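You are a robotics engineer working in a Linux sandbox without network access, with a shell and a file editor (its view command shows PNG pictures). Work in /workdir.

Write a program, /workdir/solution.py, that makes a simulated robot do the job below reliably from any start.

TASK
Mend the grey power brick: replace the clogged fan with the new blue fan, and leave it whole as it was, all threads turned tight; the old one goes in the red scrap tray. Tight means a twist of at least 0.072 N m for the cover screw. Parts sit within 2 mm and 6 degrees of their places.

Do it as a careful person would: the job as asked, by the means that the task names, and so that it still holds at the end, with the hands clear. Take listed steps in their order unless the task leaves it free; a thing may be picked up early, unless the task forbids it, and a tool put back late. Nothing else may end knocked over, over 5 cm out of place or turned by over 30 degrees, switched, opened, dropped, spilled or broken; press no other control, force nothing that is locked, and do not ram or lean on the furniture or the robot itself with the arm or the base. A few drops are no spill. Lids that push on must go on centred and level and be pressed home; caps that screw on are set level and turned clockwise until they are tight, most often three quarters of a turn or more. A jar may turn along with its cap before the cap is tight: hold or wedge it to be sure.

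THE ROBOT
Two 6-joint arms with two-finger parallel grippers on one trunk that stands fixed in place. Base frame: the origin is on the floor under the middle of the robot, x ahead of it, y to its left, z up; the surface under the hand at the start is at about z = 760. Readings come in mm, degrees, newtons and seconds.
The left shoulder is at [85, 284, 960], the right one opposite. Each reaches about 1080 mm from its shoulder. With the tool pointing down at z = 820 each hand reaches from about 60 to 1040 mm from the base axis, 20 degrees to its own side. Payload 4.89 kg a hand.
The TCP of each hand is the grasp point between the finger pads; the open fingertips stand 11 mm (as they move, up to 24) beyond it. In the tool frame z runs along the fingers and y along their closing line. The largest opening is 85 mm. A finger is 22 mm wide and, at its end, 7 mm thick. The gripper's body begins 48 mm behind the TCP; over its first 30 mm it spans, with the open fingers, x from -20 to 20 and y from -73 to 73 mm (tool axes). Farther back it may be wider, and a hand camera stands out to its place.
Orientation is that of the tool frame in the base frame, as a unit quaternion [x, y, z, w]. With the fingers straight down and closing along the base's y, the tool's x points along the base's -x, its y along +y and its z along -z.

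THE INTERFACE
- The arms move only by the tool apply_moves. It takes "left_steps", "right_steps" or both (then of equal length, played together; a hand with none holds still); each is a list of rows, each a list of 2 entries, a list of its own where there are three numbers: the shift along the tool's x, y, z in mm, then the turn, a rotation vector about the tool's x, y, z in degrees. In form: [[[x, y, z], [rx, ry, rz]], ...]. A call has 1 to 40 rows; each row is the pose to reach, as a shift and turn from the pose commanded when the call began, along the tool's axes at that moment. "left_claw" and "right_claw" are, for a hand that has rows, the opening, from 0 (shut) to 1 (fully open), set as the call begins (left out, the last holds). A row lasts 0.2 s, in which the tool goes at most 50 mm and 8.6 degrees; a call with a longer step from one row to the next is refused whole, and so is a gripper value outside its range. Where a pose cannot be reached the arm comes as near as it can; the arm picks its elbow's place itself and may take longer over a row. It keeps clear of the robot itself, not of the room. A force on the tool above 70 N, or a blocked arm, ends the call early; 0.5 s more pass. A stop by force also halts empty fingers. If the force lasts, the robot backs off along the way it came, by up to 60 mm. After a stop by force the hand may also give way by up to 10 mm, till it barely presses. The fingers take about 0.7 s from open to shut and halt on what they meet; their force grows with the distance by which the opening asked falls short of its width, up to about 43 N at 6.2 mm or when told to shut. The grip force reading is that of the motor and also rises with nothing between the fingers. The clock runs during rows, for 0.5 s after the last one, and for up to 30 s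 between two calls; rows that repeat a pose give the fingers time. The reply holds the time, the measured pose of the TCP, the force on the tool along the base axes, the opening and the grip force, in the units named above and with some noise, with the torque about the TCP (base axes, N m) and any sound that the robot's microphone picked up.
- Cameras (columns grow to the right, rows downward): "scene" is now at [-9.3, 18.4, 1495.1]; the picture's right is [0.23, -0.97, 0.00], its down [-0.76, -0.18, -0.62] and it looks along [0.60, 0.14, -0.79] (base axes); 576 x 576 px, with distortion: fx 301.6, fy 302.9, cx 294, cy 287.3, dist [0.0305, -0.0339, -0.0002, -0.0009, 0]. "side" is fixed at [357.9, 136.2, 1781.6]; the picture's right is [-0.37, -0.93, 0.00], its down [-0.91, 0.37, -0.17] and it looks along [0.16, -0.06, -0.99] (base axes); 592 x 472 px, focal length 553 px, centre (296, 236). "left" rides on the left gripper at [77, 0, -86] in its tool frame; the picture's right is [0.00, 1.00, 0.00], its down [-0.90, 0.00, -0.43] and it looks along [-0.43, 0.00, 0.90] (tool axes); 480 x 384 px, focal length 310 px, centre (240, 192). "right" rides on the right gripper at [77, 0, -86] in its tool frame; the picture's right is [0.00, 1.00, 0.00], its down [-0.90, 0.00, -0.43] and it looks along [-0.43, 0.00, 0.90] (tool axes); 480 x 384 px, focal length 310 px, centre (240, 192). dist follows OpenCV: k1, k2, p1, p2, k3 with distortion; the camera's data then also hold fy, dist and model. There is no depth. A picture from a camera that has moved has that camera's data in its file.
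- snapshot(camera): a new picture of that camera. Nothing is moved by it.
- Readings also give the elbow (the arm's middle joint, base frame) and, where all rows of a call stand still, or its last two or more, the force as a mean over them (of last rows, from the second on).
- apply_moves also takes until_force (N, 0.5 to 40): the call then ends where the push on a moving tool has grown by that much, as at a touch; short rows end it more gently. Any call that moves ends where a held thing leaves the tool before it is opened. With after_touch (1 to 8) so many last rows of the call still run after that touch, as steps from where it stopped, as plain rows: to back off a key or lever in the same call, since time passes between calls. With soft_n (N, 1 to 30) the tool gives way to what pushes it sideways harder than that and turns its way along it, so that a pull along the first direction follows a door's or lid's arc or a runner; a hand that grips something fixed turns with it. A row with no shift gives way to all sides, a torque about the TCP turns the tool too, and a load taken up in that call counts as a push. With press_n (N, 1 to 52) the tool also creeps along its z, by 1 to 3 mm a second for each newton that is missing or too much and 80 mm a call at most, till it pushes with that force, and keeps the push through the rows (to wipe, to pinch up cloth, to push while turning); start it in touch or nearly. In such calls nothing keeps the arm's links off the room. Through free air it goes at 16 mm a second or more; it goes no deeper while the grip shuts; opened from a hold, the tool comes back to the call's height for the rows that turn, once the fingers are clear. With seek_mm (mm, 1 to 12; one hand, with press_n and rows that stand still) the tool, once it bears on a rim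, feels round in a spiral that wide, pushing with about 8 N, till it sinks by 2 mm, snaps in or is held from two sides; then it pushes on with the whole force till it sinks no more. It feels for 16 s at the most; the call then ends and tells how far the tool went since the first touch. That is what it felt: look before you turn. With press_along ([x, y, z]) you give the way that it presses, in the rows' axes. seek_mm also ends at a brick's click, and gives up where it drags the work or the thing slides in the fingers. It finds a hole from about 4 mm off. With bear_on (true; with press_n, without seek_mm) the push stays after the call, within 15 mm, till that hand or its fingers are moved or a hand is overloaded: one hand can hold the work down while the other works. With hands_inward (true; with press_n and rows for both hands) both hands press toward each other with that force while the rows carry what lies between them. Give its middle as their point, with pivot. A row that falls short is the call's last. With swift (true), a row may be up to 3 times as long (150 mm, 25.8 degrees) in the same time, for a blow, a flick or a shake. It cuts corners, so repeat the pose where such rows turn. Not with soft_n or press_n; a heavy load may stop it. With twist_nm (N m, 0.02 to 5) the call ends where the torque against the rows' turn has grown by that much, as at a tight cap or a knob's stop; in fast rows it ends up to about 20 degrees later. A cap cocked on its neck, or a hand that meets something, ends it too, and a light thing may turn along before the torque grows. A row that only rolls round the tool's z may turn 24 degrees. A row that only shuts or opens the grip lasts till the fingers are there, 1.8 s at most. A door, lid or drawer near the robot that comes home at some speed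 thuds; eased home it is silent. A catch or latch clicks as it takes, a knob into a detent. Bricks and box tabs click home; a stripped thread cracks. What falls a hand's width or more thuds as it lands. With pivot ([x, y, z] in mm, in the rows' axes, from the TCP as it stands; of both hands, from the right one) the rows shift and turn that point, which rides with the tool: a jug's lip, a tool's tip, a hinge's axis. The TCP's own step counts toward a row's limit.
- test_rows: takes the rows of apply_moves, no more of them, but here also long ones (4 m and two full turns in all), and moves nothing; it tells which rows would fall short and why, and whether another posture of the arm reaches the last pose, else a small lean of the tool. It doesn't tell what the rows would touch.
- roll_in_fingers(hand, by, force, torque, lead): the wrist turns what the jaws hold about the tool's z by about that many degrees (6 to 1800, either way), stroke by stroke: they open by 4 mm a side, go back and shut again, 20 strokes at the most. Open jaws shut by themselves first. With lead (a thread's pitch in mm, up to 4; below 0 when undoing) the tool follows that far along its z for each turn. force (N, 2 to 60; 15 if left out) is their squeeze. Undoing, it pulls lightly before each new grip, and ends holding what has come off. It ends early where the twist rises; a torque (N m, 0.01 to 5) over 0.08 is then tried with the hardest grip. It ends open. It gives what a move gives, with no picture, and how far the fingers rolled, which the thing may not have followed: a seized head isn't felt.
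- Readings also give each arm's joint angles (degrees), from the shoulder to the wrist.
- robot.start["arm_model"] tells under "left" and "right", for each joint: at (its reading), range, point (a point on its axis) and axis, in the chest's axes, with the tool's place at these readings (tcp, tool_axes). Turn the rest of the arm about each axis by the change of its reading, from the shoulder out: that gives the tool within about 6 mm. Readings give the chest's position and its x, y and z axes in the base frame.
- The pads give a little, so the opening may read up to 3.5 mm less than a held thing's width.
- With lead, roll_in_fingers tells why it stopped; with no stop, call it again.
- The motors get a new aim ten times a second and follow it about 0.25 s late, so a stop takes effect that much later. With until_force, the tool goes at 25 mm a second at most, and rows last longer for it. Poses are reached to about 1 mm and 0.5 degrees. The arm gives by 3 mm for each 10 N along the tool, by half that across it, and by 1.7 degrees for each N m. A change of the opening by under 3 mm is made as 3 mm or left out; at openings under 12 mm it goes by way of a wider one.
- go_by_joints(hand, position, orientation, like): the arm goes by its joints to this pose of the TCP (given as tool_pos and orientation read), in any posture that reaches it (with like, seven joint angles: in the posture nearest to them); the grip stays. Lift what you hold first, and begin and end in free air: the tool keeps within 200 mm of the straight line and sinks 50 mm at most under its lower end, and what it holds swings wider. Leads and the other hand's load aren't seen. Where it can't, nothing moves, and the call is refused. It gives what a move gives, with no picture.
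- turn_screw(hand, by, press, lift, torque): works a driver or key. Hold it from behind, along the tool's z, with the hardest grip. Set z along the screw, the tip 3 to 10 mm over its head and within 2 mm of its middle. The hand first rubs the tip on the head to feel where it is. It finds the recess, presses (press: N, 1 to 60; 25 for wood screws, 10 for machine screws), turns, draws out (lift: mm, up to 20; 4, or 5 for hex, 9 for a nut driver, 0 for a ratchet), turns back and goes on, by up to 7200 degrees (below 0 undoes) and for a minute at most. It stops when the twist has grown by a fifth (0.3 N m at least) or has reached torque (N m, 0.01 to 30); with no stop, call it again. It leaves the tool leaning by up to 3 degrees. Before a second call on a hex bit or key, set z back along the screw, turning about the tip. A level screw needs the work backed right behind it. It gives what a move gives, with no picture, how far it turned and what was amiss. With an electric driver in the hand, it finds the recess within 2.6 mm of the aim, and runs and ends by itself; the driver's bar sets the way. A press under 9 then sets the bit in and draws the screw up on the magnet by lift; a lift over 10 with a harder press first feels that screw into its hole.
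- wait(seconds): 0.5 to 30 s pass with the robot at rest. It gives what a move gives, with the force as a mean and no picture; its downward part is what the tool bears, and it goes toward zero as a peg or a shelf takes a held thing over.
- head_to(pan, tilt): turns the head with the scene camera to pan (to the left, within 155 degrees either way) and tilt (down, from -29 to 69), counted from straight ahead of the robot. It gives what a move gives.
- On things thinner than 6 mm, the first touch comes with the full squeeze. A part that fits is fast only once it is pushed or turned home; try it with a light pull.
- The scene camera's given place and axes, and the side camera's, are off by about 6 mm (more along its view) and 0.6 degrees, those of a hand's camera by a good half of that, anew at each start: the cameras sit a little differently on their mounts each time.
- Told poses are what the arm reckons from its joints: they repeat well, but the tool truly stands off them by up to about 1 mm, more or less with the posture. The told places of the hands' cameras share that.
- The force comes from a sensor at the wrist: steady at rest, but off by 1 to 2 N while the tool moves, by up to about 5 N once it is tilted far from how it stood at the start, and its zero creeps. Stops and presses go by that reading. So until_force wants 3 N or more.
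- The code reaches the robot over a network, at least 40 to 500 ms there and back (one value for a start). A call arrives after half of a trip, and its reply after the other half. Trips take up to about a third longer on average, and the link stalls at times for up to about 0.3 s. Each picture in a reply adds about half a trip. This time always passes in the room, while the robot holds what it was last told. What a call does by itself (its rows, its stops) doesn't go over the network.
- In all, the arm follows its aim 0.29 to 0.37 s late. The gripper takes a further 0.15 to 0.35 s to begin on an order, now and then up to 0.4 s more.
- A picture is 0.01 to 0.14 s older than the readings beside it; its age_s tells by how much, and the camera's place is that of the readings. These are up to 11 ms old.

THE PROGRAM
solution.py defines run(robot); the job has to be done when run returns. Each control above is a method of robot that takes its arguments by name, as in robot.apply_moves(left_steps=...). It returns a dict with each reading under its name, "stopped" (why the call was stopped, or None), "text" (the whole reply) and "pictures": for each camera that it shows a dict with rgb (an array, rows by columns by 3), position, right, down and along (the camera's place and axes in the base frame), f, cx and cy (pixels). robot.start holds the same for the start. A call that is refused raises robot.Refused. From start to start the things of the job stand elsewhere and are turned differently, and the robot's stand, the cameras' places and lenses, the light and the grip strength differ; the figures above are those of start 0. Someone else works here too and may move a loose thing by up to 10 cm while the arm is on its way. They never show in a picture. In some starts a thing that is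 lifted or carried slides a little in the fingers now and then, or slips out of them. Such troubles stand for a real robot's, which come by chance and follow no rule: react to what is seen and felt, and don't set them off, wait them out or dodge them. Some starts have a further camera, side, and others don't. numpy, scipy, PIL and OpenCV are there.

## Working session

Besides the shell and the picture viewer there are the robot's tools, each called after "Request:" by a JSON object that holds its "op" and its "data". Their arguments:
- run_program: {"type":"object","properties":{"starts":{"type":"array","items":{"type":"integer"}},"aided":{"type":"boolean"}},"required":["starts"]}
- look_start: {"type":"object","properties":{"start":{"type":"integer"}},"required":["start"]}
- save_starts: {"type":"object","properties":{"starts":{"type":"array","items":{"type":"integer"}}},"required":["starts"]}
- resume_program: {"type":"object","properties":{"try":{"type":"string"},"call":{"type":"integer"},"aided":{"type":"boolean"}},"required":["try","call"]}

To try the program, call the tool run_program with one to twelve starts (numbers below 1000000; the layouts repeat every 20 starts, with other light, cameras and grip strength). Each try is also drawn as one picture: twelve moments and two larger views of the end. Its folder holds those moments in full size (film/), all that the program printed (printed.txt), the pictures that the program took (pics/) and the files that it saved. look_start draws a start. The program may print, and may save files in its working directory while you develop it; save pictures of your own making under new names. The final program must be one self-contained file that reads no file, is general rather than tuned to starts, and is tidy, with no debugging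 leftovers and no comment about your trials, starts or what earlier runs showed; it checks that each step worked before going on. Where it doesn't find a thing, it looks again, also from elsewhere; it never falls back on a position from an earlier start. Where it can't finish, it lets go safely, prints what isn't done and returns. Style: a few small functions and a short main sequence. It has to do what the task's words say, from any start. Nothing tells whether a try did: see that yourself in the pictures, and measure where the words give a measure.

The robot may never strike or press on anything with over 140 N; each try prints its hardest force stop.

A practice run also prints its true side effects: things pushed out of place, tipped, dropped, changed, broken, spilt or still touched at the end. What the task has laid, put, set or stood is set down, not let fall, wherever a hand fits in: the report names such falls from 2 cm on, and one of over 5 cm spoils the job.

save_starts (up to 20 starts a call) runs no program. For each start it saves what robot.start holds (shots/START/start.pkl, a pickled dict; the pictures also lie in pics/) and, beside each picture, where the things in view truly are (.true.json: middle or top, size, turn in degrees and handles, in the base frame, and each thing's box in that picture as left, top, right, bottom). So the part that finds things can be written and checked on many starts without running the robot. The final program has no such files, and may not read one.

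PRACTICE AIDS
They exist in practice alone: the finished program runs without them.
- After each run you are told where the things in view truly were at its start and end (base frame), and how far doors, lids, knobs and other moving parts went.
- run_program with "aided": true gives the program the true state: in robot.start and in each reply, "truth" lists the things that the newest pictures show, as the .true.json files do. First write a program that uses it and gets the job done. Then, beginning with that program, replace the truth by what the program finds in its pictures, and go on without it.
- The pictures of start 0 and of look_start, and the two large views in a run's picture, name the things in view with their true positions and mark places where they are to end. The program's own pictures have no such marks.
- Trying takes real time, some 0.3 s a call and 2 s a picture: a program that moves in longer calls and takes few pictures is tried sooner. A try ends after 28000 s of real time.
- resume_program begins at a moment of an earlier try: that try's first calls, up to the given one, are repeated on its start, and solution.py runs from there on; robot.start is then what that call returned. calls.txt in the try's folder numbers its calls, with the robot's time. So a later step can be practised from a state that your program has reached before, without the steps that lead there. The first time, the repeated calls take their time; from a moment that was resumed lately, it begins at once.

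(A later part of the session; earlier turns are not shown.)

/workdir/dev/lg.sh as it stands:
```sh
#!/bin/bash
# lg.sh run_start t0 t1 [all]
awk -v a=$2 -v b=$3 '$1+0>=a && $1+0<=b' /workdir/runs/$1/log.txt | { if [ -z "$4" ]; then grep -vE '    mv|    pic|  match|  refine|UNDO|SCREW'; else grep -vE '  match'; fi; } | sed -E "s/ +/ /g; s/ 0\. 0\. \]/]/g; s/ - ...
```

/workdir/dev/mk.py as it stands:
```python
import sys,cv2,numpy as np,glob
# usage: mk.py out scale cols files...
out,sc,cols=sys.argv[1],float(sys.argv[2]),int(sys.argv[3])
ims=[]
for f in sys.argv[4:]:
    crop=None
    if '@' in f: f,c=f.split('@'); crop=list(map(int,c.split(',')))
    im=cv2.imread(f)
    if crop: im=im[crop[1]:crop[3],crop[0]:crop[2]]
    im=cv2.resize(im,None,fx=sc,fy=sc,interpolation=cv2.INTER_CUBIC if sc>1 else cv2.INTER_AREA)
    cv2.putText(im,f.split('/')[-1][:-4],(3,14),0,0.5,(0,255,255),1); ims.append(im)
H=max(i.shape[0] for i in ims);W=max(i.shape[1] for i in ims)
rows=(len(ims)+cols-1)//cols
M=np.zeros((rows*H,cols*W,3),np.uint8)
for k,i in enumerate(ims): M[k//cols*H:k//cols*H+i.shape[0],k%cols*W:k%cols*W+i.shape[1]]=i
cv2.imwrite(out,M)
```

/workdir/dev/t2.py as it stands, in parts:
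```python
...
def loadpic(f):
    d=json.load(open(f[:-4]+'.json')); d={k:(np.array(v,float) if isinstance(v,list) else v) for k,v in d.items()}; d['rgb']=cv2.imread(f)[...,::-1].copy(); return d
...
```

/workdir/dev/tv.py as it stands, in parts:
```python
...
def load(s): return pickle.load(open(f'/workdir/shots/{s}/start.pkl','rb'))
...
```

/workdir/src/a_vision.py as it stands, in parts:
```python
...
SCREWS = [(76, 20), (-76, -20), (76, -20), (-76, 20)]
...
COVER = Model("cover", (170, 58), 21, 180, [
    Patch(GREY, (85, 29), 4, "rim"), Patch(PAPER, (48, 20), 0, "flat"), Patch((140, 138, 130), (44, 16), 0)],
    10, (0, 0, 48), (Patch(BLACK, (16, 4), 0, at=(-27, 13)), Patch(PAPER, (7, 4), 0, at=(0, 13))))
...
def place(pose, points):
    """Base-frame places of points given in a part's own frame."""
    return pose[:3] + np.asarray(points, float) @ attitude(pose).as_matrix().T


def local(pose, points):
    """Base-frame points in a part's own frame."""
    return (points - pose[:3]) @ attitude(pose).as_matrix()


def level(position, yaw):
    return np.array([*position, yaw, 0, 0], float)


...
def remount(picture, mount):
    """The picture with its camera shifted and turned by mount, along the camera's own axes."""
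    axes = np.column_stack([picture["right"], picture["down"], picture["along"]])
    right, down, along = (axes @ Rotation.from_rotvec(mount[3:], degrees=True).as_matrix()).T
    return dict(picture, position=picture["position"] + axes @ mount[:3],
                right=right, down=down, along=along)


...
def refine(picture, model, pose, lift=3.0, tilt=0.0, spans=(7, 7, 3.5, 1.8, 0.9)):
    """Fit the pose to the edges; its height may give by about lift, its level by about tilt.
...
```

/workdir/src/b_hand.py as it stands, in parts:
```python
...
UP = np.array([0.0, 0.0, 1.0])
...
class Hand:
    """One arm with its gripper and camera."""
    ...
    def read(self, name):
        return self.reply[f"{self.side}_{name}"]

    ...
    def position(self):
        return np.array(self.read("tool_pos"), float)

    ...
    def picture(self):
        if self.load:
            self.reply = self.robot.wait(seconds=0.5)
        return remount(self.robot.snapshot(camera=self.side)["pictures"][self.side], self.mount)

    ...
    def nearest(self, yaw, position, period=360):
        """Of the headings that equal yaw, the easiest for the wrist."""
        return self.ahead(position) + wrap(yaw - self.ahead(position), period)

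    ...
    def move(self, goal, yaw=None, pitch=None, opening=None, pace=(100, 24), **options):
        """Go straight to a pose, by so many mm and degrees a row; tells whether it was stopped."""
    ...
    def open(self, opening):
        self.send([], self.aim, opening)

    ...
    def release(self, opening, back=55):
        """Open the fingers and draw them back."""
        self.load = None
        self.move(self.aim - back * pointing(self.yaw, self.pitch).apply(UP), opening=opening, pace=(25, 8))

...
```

View /workdir/dev/a.png

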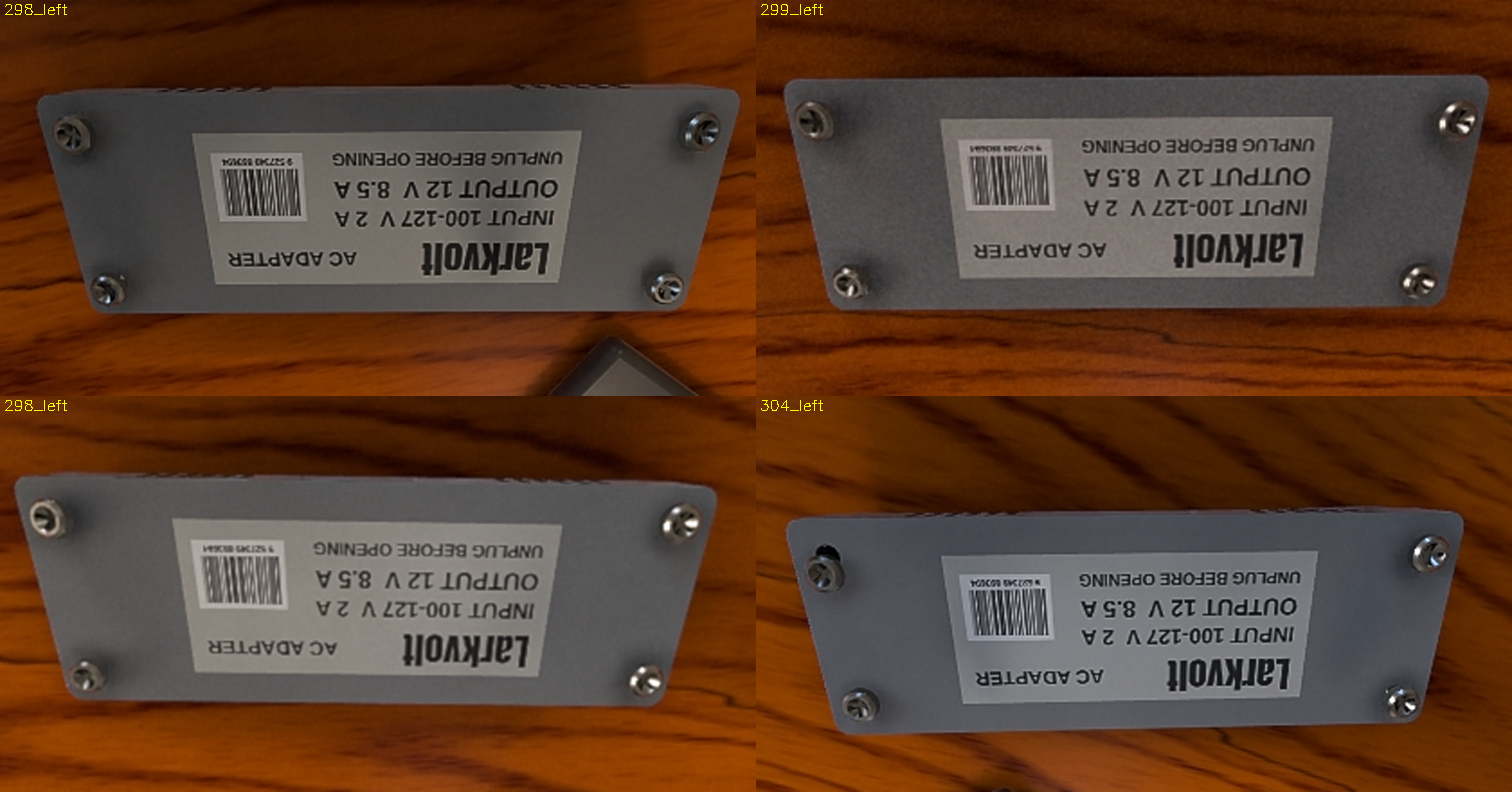

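```bash
cd /workdir; cat > dev/x_side.py <<'E'

np.set_printoptions(precision=1, suppress=True, linewidth=200)
def run(robot):
    hand = Hand(robot, 'left'); now = robot.wait(seconds=0.5); hand.reply = now; hand.aim = hand.position
    r = robot.snapshot(camera='left'); T = r['truth']
    b = [t for t in T if t['name'] == 'grey power brick'][0]; B = level([*b['centre'][:2], 760], b['yaw'])
    print([(*(round(v, 1) for v in local(B, np.array(t['centre']))), int(t['yaw']), t['tilt']) for t in T if t['name'] in ('brick cover', 'cover screw')])
    for x, y, turn in ((45, 55, -90), (-45, 55, -90), (-45, -55, 90), (45, -55, 90)):
        spot = place(B, (x, y, 62)); yaw = hand.nearest(B[3] + turn, spot)
        hand.move(np.array([*hand.aim[:2], 900]))
        hand.move(np.array([*spot[:2], 900]), yaw, -38)
        hand.move(spot, until_force=8, pace=(10, 8)); hand.picture()
    hand.move(np.array([*hand.aim[:2], 900]))
E
cat src/a_vision.py src/b_hand.py dev/x_side.py > solution.py
```

```text
(no output)
```

Request:
{"op": "resume_program", "data": {"try": "045_start10", "call": 256, "aided": true}}

```text
start 10: the program ran to its end; ended at 541 s after 19 calls; force stops 0; side effects: none; picture: runs/046_start10/film.png
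truly, at the start (base frame, mm): grey power brick middle [669.0, 68.0, 777.0], turned -150.0 degrees; new blue fan middle [777.0, 274.0, 765.0], turned -29.0 degrees; brick cover middle [669.0, 68.0, 797.0], turned -150.0 degrees; cover screw middle [725.0, 123.0, 799.0], turned -150.0 degrees; cover screw middle [745.0, 88.0, 799.0], turned -150.0 degrees; cover screw middle [593.0, 47.0, 799.0], turned -150.0 degrees; cover screw middle [614.0, 12.0, 799.0], turned -150.0 degrees; scrap top [399.0, -59.0, 764.0], turned -104.0 degrees; cleaning cloth middle [588.0, -308.0, 761.0], its own corners [[576.0, -194.0, 761.0], [477.0, -317.0, 761.0], [598.0, -417.0, 761.0], [697.0, -294.0, 761.0]], 100% lying open; laptop power button middle [761.0, -126.0, 769.0], slid to -0.0 (shut 0.0, open 2.0); laptop lid middle [913.0, -202.0, 881.0], turned to 108.1 degrees (shut 0.0, open 125.0); cross screwdriver middle [542.0, 89.0, 775.0], turned -139.0 degrees; pen middle [682.0, -399.0, 765.0], turned -127.0 degrees; stapler arm middle [784.0, -418.0, 801.0], turned to -0.0 degrees (shut 0.0, open 9.0); stapler middle [785.0, -417.0, 776.0], turned -123.0 degrees; red scrap tray middle [399.0, -59.0, 771.0], turned -104.0 degrees
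truly, at the end (base frame, mm): grey power brick middle [671.0, 64.0, 777.0], turned -148.0 degrees; new blue fan middle [641.0, 46.0, 795.0], turned -148.0 degrees; brick cover middle [671.0, 65.0, 799.0], turned -148.0 degrees; cover screw middle [746.0, 88.0, 802.0], turned 180.0 degrees; cover screw middle [596.0, 41.0, 802.0], turned 101.0 degrees; cover screw middle [617.0, 7.0, 802.0], turned 61.0 degrees; clogged fan middle [398.0, -60.0, 769.0], turned 164.0 degrees; scrap top [399.0, -59.0, 764.0], turned -104.0 degrees; cross screwdriver middle [542.0, 89.0, 775.0], turned -139.0 degrees; red scrap tray middle [399.0, -59.0, 771.0], turned -104.0 degrees; parts dish middle [937.0, 138.0, 770.0], turned -135.0 degrees; laptop middle [921.0, -56.0, 768.0], turned 177.0 degrees; cleaning cloth middle [588.0, -308.0, 761.0], its own corners [[576.0, -194.0, 761.0], [477.0, -317.0, 761.0], [598.0, -417.0, 761.0], [697.0, -294.0, 761.0]], 100% lying open; laptop lid middle [913.0, -202.0, 881.0], turned to 108.1 degrees (shut 0.0, open 125.0); kitchen scale tare button middle [473.0, -791.0, 719.0], slid to -0.0 (shut 0.0, open 2.0)
truly, parts that move: laptop power button slides from 0 (shut) to 2 (open) mm: -0 at the start, -0 to -0 on the way, -0 at the end; laptop lid turns from 0 (shut) to 125 (open) degrees: 108.1 at the start, 108.1 to 108.1 on the way, 108.1 at the end; stapler arm turns from 0 (shut) to 9 (open) degrees: -0 at the start, -0 to -0 on the way, -0 at the end; kitchen scale tare button slides from 0 (shut) to 2 (open) mm: -0 at the start, -0 to -0 on the way, -0 at the end
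[(np.float64(-0.5), np.float64(-0.8), np.float64(39.0), -148, 3), (np.float64(-75.2), np.float64(-20.3), np.float64(43.0), -70, 6), (np.float64(-76.3), np.float64(19.4), np.float64(42.0), 180, 0), (np.float64(75.8), np.float64(-20.2), np.float64(42.0), 101, 0), (np.float64(76.0), np.float64(19.7), np.float64(42.0), 61, 0)]
```

```bash
cd /workdir; python dev/mk.py dev/a.png 1.7 2 $(ls runs/046_start10/pics/*left.png | tail -4 | sed 's/$/@0,20,480,300/')
```

```text
(no output)
```

View /workdir/dev/a.png

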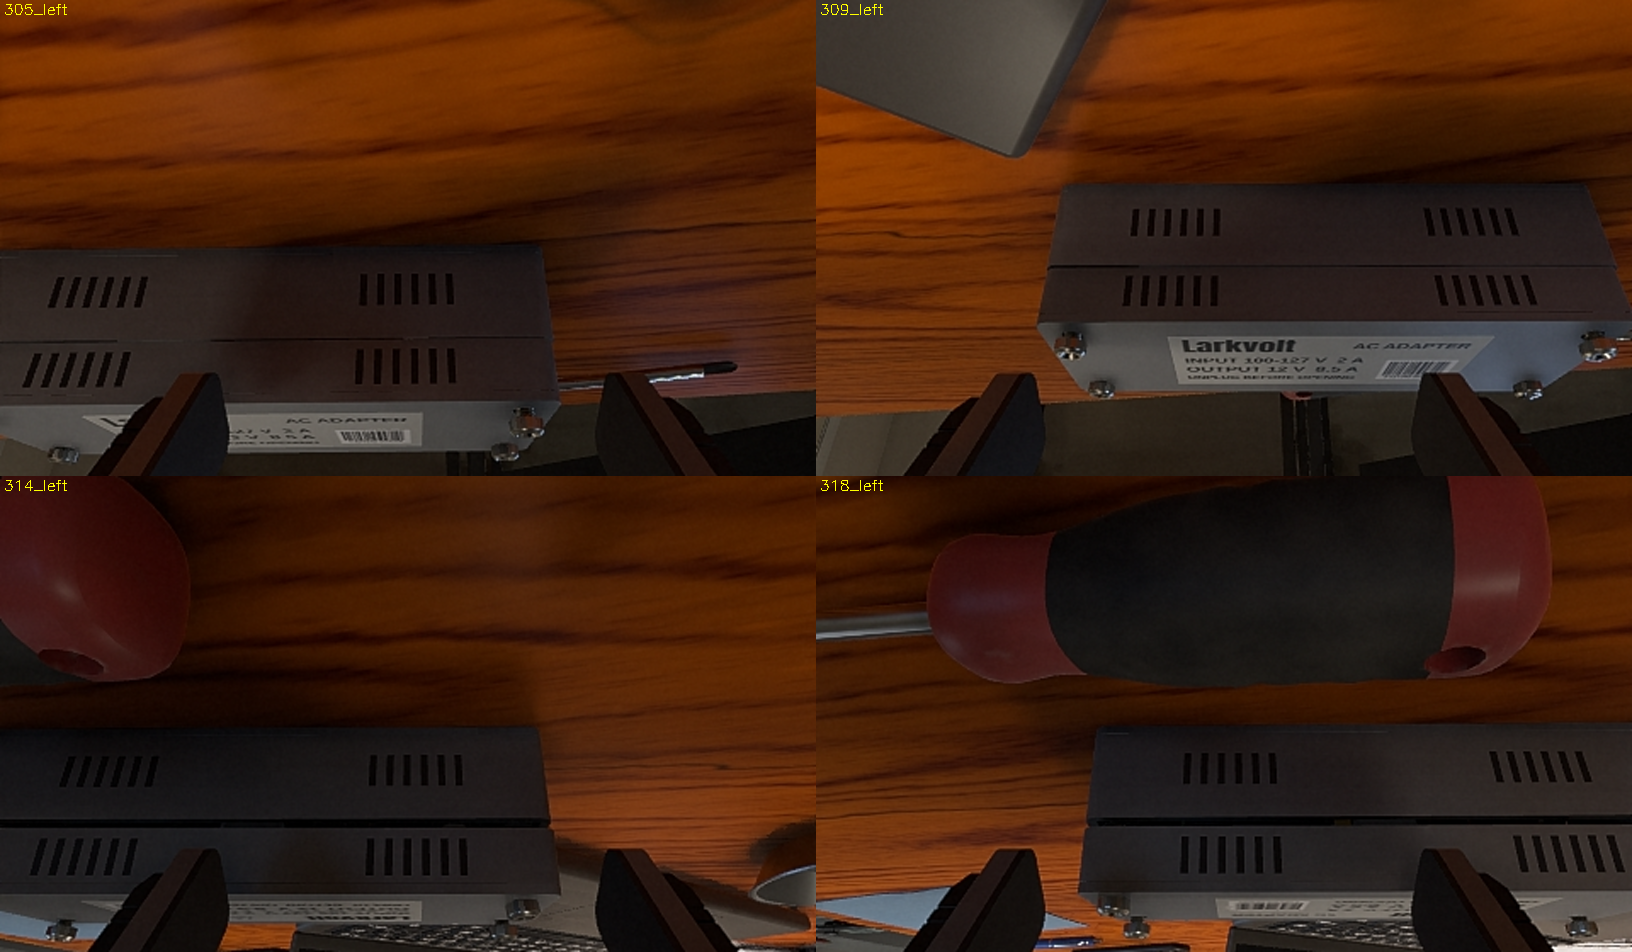

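```bash
cd /workdir; cat > dev/x_cov.py <<'E'

np.set_printoptions(precision=1, suppress=True, linewidth=200)
def run(robot):
    hand = Hand(robot, 'left'); now = robot.wait(seconds=0.5); hand.reply = now; hand.aim = hand.position
    def truth():
        r = robot.snapshot(camera='left'); T = r.get('truth', [])
        b = [t for t in T if t['name'] == 'grey power brick'][0]; B = level([*b['centre'][:2], 760], b['yaw'])
        print(hand.position[2], hand.force, ' '.join('(%.0f %.0f %.0f t%d)' % (*local(B, np.array(t['centre'])), t['tilt']) for t in T if t['name'] in ('brick cover', 'cover screw')), hand.heard)
    truth()
    for k in range(6):
        hand.move(hand.aim - 0.9 * UP, pace=(0.45, 8)); truth()
        if hand.force > 6: break
    hand.release(72, 60); truth()
E
cat src/a_vision.py src/b_hand.py dev/x_cov.py > solution.py
```

```text
(no output)
```

Request:
{"op": "resume_program", "data": {"try": "045_start10", "call": 249, "aided": true}}

```text
start 10: the program ran to its end; ended at 502 s after 16 calls; force stops 0; side effects: none; picture: runs/047_start10/film.png
truly, at the start (base frame, mm): grey power brick middle [669.0, 68.0, 777.0], turned -150.0 degrees; new blue fan middle [777.0, 274.0, 765.0], turned -29.0 degrees; brick cover middle [669.0, 68.0, 797.0], turned -150.0 degrees; cover screw middle [725.0, 123.0, 799.0], turned -150.0 degrees; cover screw middle [745.0, 88.0, 799.0], turned -150.0 degrees; cover screw middle [593.0, 47.0, 799.0], turned -150.0 degrees; cover screw middle [614.0, 12.0, 799.0], turned -150.0 degrees; scrap top [399.0, -59.0, 764.0], turned -104.0 degrees; cleaning cloth middle [588.0, -308.0, 761.0], its own corners [[576.0, -194.0, 761.0], [477.0, -317.0, 761.0], [598.0, -417.0, 761.0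], [697.0, -294.0, 761.0]], 100% lying open; laptop power button middle [761.0, -126.0, 769.0], slid to -0.0 (shut 0.0, open 2.0); laptop lid middle [913.0, -202.0, 881.0], turned to 108.1 degrees (shut 0.0, open 125.0); cross screwdriver middle [542.0, 89.0, 775.0], turned -139.0 degrees; pen middle [682.0, -399.0, 765.0], turned -127.0 degrees; stapler arm middle [784.0, -418.0, 801.0], turned to -0.0 degrees (shut 0.0, open 9.0); stapler middle [785.0, -417.0, 776.0], turned -123.0 degrees; red scrap tray middle [399.0, -59.0, 771.0], turned -104.0 degrees
truly, at the end (base frame, mm): grey power brick middle [671.0, 64.0, 777.0], turned -148.0 degrees; new blue fan middle [641.0, 46.0, 795.0], turned -148.0 degrees; brick cover middle [671.0, 65.0, 799.0], turned -148.0 degrees; cover screw middle [724.0, 120.0, 803.0], turned -71.0 degrees; cover screw middle [746.0, 88.0, 802.0], turned -179.0 degrees; cover screw middle [596.0, 41.0, 802.0], turned 100.0 degrees; cover screw middle [617.0, 7.0, 802.0], turned 60.0 degrees; clogged fan middle [398.0, -60.0, 769.0], turned 164.0 degrees; scrap top [399.0, -59.0, 764.0], turned -104.0 degrees; cross screwdriver middle [542.0, 89.0, 775.0], turned -139.0 degrees; laptop middle [921.0, -56.0, 768.0], turned 177.0 degrees; parts dish middle [937.0, 138.0, 770.0], turned -135.0 degrees; red scrap tray middle [399.0, -59.0, 771.0], turned -104.0 degrees; laptop lid middle [913.0, -202.0, 881.0], turned to 108.1 degrees (shut 0.0, open 125.0); cleaning cloth middle [588.0, -308.0, 761.0], its own corners [[576.0, -194.0, 761.0], [477.0, -317.0, 761.0], [598.0, -417.0, 761.0], [697.0, -294.0, 761.0]], 100% lying open; kitchen scale tare button middle [473.0, -791.0, 719.0], slid to -0.0 (shut 0.0, open 2.0)
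truly, parts that move: laptop power button slides from 0 (shut) to 2 (open) mm: -0 at the start, -0 to -0 on the way, -0 at the end; laptop lid turns from 0 (shut) to 125 (open) degrees: 108.1 at the start, 108.1 to 108.1 on the way, 108.1 at the end; stapler arm turns from 0 (shut) to 9 (open) degrees: -0 at the start, -0 to -0 on the way, -0 at the end; kitchen scale tare button slides from 0 (shut) to 2 (open) mm: -0 at the start, -0 to -0 on the way, -0 at the end
820.4 -2.2 (0 0 41 t0) (76 -19 42 t0) (76 20 42 t0) 
820.3 0.2 (0 0 40 t1) (76 -20 42 t0) (76 20 42 t0) 
819.6 2.7 (-0 1 40 t1) (76 -19 42 t0) (76 21 42 t0) 
819.4 1.4 (-0 1 39 t1) (76 -19 42 t0) (76 21 42 t0) 
818.6 4.0 (0 0 39 t1) (76 -20 42 t0) (76 20 42 t0) 
818.5 5.7 (0 0 39 t1) (76 -20 42 t0) (76 20 42 t0) 
818.6 6.5 (0 0 39 t1) (76 -20 42 t0) (76 20 42 t0) 
874.5 -0.2 (-1 -1 39 t3) (-75 -19 43 t6) (-76 19 42 t1) (76 -20 42 t0) (76 20 42 t0)
```

Request:
{"op": "resume_program", "data": {"try": "045_start14", "call": 248, "aided": true}}

```text
start 14: the program ran to its end; ended at 487 s after 12 calls; force stops 0; side effects: none; picture: runs/048_start14/film.png
truly, at the start (base frame, mm): grey power brick middle [706.0, 53.0, 777.0], turned -138.0 degrees; new blue fan middle [579.0, -47.0, 765.0], turned 113.0 degrees; brick cover middle [706.0, 53.0, 797.0], turned -138.0 degrees; cover screw middle [750.0, 118.0, 799.0], turned -138.0 degrees; cover screw middle [776.0, 88.0, 799.0], turned -138.0 degrees; cover screw middle [636.0, 18.0, 799.0], turned -138.0 degrees; cover screw middle [662.0, -12.0, 799.0], turned -138.0 degrees; scrap top [438.0, -80.0, 764.0], turned 125.0 degrees; cleaning cloth middle [623.0, -343.0, 761.0], its own corners [[611.0, -229.0,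 761.0], [513.0, -352.0, 761.0], [633.0, -453.0, 761.0], [732.0, -330.0, 761.0]], 100% lying open; cross screwdriver middle [623.0, 115.0, 775.0], turned -149.0 degrees; laptop power button middle [796.0, -161.0, 769.0], slid to -0.0 (shut 0.0, open 2.0); red scrap tray middle [438.0, -80.0, 771.0], turned 125.0 degrees; pen middle [718.0, -435.0, 765.0], turned -127.0 degrees; laptop lid middle [948.0, -237.0, 881.0], turned to 108.1 degrees (shut 0.0, open 125.0); stapler arm middle [819.0, -454.0, 801.0], turned to -0.0 degrees (shut 0.0, open 9.0); stapler middle [820.0, -453.0, 776.0], turned -123.0 degrees
truly, at the end (base frame, mm): grey power brick middle [704.0, 54.0, 777.0], turned -138.0 degrees; new blue fan middle [679.0, 30.0, 795.0], turned -138.0 degrees; brick cover middle [704.0, 54.0, 798.0], turned -139.0 degrees; cover screw middle [748.0, 119.0, 802.0], turned 36.0 degrees; cover screw middle [775.0, 89.0, 802.0], turned 88.0 degrees; cover screw middle [635.0, 17.0, 803.0], turned -98.0 degrees; cover screw middle [661.0, -12.0, 802.0], turned 72.0 degrees; clogged fan middle [439.0, -81.0, 769.0], turned -146.0 degrees; scrap top [438.0, -80.0, 764.0], turned 125.0 degrees; cross screwdriver middle [623.0, 115.0, 775.0], turned -149.0 degrees; parts dish middle [972.0, 103.0, 770.0], turned -135.0 degrees; laptop middle [956.0, -92.0, 768.0], turned 177.0 degrees; red scrap tray middle [438.0, -80.0, 771.0], turned 125.0 degrees; laptop lid middle [948.0, -237.0, 881.0], turned to 108.1 degrees (shut 0.0, open 125.0); cleaning cloth middle [623.0, -343.0, 761.0], its own corners [[611.0, -229.0, 761.0], [513.0, -352.0, 761.0], [633.0, -453.0, 761.0], [732.0, -330.0, 761.0]], 100% lying open
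truly, parts that move: laptop power button slides from 0 (shut) to 2 (open) mm: -0 at the start, -0 to -0 on the way, -0 at the end; laptop lid turns from 0 (shut) to 125 (open) degrees: 108.1 at the start, 108.1 to 108.1 on the way, 108.1 at the end; stapler arm turns from 0 (shut) to 9 (open) degrees: -0 at the start, -0 to -0 on the way, -0 at the end; blower rotor turns from 0 (shut) to 360 (open) degrees: -0 at the start, -0 to -0 on the way, -0 at the end
820.2 -0.1 (-1 2 41 t1) (-76 -20 42 t0) (-76 20 42 t0) (77 -16 43 t1) (76 23 43 t1) 
820.0 1.3 (-1 2 41 t1) (-76 -20 42 t0) (-76 20 42 t0) (77 -16 44 t1) (76 23 44 t1) 
820.1 4.0 (-1 2 41 t1) (-76 -20 42 t0) (-76 20 42 t0) (77 -16 43 t1) (76 23 44 t1) 
820.1 4.1 (-1 2 41 t1) (-76 -20 42 t0) (-76 20 42 t0) (77 -16 43 t1) (76 23 44 t1) 
820.1 6.5 (-1 2 41 t1) (-77 -20 42 t0) (-76 20 42 t0) (77 -15 44 t1) (76 23 44 t1) 
877.0 -0.8 (0 0 38 t1) (-76 -19 42 t0) (-76 21 42 t0) (76 -19 43 t7) (76 20 42 t0)
```

Request:
{"op": "resume_program", "data": {"try": "045_start16", "call": 253, "aided": true}}

```text
start 16: the program ran to its end; ended at 541 s after 16 calls; force stops 0; side effects: none; picture: runs/049_start16/film.png
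truly, at the start (base frame, mm): grey power brick middle [767.0, 108.0, 777.0], turned -121.0 degrees; new blue fan middle [657.0, -23.0, 765.0], turned 98.0 degrees; brick cover middle [767.0, 108.0, 797.0], turned -121.0 degrees; cover screw middle [790.0, 183.0, 799.0], turned -121.0 degrees; cover screw middle [711.0, 53.0, 799.0], turned -121.0 degrees; cover screw middle [745.0, 32.0, 799.0], turned -121.0 degrees; scrap top [462.0, -152.0, 764.0], turned -143.0 degrees; red scrap tray middle [462.0, -152.0, 771.0], turned -143.0 degrees; cleaning cloth middle [623.0, -343.0, 761.0], its own corners [[611.0, -229.0, 761.0], [513.0, -352.0, 761.0], [634.0, -452.0, 761.0], [732.0, -330.0, 761.0]], 100% lying open; cross screwdriver middle [574.0, 103.0, 775.0], turned -138.0 degrees; laptop power button middle [796.0, -161.0, 769.0], slid to -0.0 (shut 0.0, open 2.0); pen middle [718.0, -435.0, 765.0], turned -127.0 degrees; laptop lid middle [948.0, -237.0, 881.0], turned to 108.1 degrees (shut 0.0, open 125.0)
truly, at the end (base frame, mm): grey power brick middle [770.0, 107.0, 777.0], turned -121.0 degrees; new blue fan middle [752.0, 77.0, 795.0], turned -121.0 degrees; brick cover middle [770.0, 107.0, 797.0], turned -121.0 degrees; cover screw middle [791.0, 183.0, 802.0], turned 58.0 degrees; cover screw middle [826.0, 162.0, 802.0], turned 96.0 degrees; cover screw middle [714.0, 52.0, 802.0], turned 97.0 degrees; cover screw middle [748.0, 32.0, 802.0], turned 133.0 degrees; clogged fan middle [462.0, -152.0, 769.0], turned 129.0 degrees; scrap top [462.0, -152.0, 764.0], turned -143.0 degrees; cross screwdriver middle [574.0, 103.0, 775.0], turned -138.0 degrees; parts dish middle [972.0, 103.0, 770.0], turned -135.0 degrees; laptop middle [956.0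, -92.0, 768.0], turned 177.0 degrees; laptop lid middle [948.0, -237.0, 881.0], turned to 108.1 degrees (shut 0.0, open 125.0); red scrap tray middle [462.0, -152.0, 771.0], turned -143.0 degrees
truly, parts that move: laptop power button slides from 0 (shut) to 2 (open) mm: -0 at the start, -0 to -0 on the way, -0 at the end; laptop lid turns from 0 (shut) to 125 (open) degrees: 108.1 at the start, 108.1 to 108.1 on the way, 108.1 at the end; blower rotor turns from 0 (shut) to 360 (open) degrees: -0 at the start, -0 to -0 on the way, -0 at the end; stapler arm turns from 0 (shut) to 9 (open) degrees: -0 at the start, -0 to -0 on the way, -0 at the end
820.7 -0.5 (0 0 41 t2) (-76 -20 42 t1) (76 -20 45 t2) (76 21 45 t9) 
820.0 -0.1 (0 0 41 t2) (-76 -21 42 t0) (77 -19 45 t2) (75 22 46 t9) 
819.5 2.6 (0 0 40 t2) (-76 -21 42 t0) (76 -18 44 t2) (75 22 45 t10) 
819.4 2.9 (0 0 40 t2) (-76 -21 42 t0) (76 -20 44 t2) (75 22 44 t10) 
819.1 5.1 (0 0 40 t2) (-76 -20 42 t0) (77 -18 44 t2) (75 23 44 t10) 
818.4 5.9 (1 1 39 t1) (-76 -20 42 t0) (76 -20 42 t0) (75 22 43 t11) 
818.3 7.6 (0 0 39 t1) (-76 -21 42 t0) (76 -20 42 t0) (75 22 43 t10) 
875.3 0.4 (0 0 37 t0) (-76 -21 42 t0) (-76 20 42 t0) (76 -20 42 t0) (76 20 42 t0)
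```

```bash
cd /workdir; cat > dev/t14.py <<'E'
import sys; sys.path.insert(0,'dev')
from t2 import *
import re
for d in sorted(glob.glob('runs/045_*')+glob.glob('runs/038_*')):
    L=open(d+'/log.txt').read().splitlines()
    try: st=pickle.load(open(d+'/state_close_up.pkl','rb'))
    except: continue
    m=st['_mounts'][0]
    for i,l in enumerate(L):
        if 'sits_right (cover' in l:
            pic=[s for s in L[i-4:i] if 'pic left' in s][-1].split()[-1]
            seat=np.array([float(v) for v in L[i-1].split('(cover [')[1].split(']')[0].split()])
            p=remount(loadpic(f'{d}/pics/{pic}'),m)
            ag,pose=refine(p,COVER,seat,tilt=3,spans=(3.5,1.8,0.9))
            print(d[5:],f'{ag:.2f}',pose[4:],place(pose,[(*c,0) for c in SCREWS])[:,2]-seat[2])
E
python dev/t14.py; W=170 dev/lg.sh 045_start18 350 400
```

```text
038_start2 0.97 [-0.06  0.25] [-0.24 -0.59 -0.42 -0.41]
038_start3 0.90 [-0.08 -0.04] [ 0.2   0.03  0.23 -0.  ]
038_start5 0.98 [ 0.02 -0.16] [-0.14  0.03 -0.03 -0.08]
038_start7 0.98 [ 0.08 -0.34] [-0.2   0.25  0.04  0.01]
038_start8 0.93 [-0.05 -0.  ] [ 0.02 -0.12  0.02 -0.12]
038_start9 0.99 [-0.15 -0.39] [-0.03 -0.17  0.24 -0.44]
045_start10 0.98 [ 0.2  -2.95] [0.74 3.34 2.8  1.28]
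045_start11 0.97 [0.06 0.36] [ 0.14  0.04 -0.11  0.29]
045_start12 0.97 [0.4  3.24] [ 1.91  0.71 -0.35  2.96]
045_start13 1.00 [-0.06 -0.61] [-0.5  -0.24 -0.07 -0.67]
045_start14 0.98 [-0.12 -2.8 ] [1.1  2.74 3.05 0.79]
045_start14 0.87 [-0.95 -2.74] [2.67 2.05 4.58 0.14]
045_start14 0.96 [-1.55  0.61] [5.06 0.53 4.64 0.96]
045_start15 0.97 [0.5  1.73] [1.38 1.51 0.18 2.72]
045_start16 0.98 [-1.9  -0.55] [5.3  0.64 5.69 0.26]
045_start20 0.99 [-0.09 -0.12] [0.36 0.2  0.45 0.11]
045_start21 0.98 [-0.05  0.2 ] [0.36 0.08 0.22 0.22]
045_start37 0.99 [ 0.07 -0.39] [-0.62 -0.16 -0.35 -0.43]
045_start39 0.99 [-0.01 -0.18] [0.09 0.2  0.21 0.07]
 356.1 #174 grip (left clogged fan [764.99 132.23 800.42 204.8] 24.80) -> True
 358.7 #175 take_out (clogged fan) -> left
 361.6 #176 carry (left [ 528.89 -101.74 774.42 56.57]) RAISED Slipped(array([569.27, -62.78, 816.37, 81.86, 0. , 0. ]))
 361.6 #176 put_in_tray (left) RAISED Slipped(array([569.27, -62.78, 816.37, 81.86, 0. , 0. ]))
 364.7 #178 rescue (clogged fan) -> None
 367.6 #180 locate (left scrap tray [ 528.89 -101.74 782.42 -33.75]) -> [ 528.89 -101.74 782.42 -33.75]
 369.9 #182 locate (left clogged fan [589.47 -43.77 770.42 96.01]) -> [589.32 -43.65 770.42 96.16]
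 377.4 #185 grip (left clogged fan [589.32 -43.65 770.42 96.16] 96.16) -> True
 379.1 #186 pick_up (clogged fan left [ 528.89 -101.74 782.42 -33.75]) -> left
 383.7 #187 carry (left [ 528.89 -101.74 774.42 -123.75]) -> 787.90
 388.7 #189 feel_down (left 787.90) -> 0.30
 392.9 #192 locate (left scrap tray [ 528.89 -101.74 782.42 -33.75]) -> None
 395.0 #194 locate (left scrap tray [526.03 -99.83 782.42 -33.75]) {unsure: True} -> None
```

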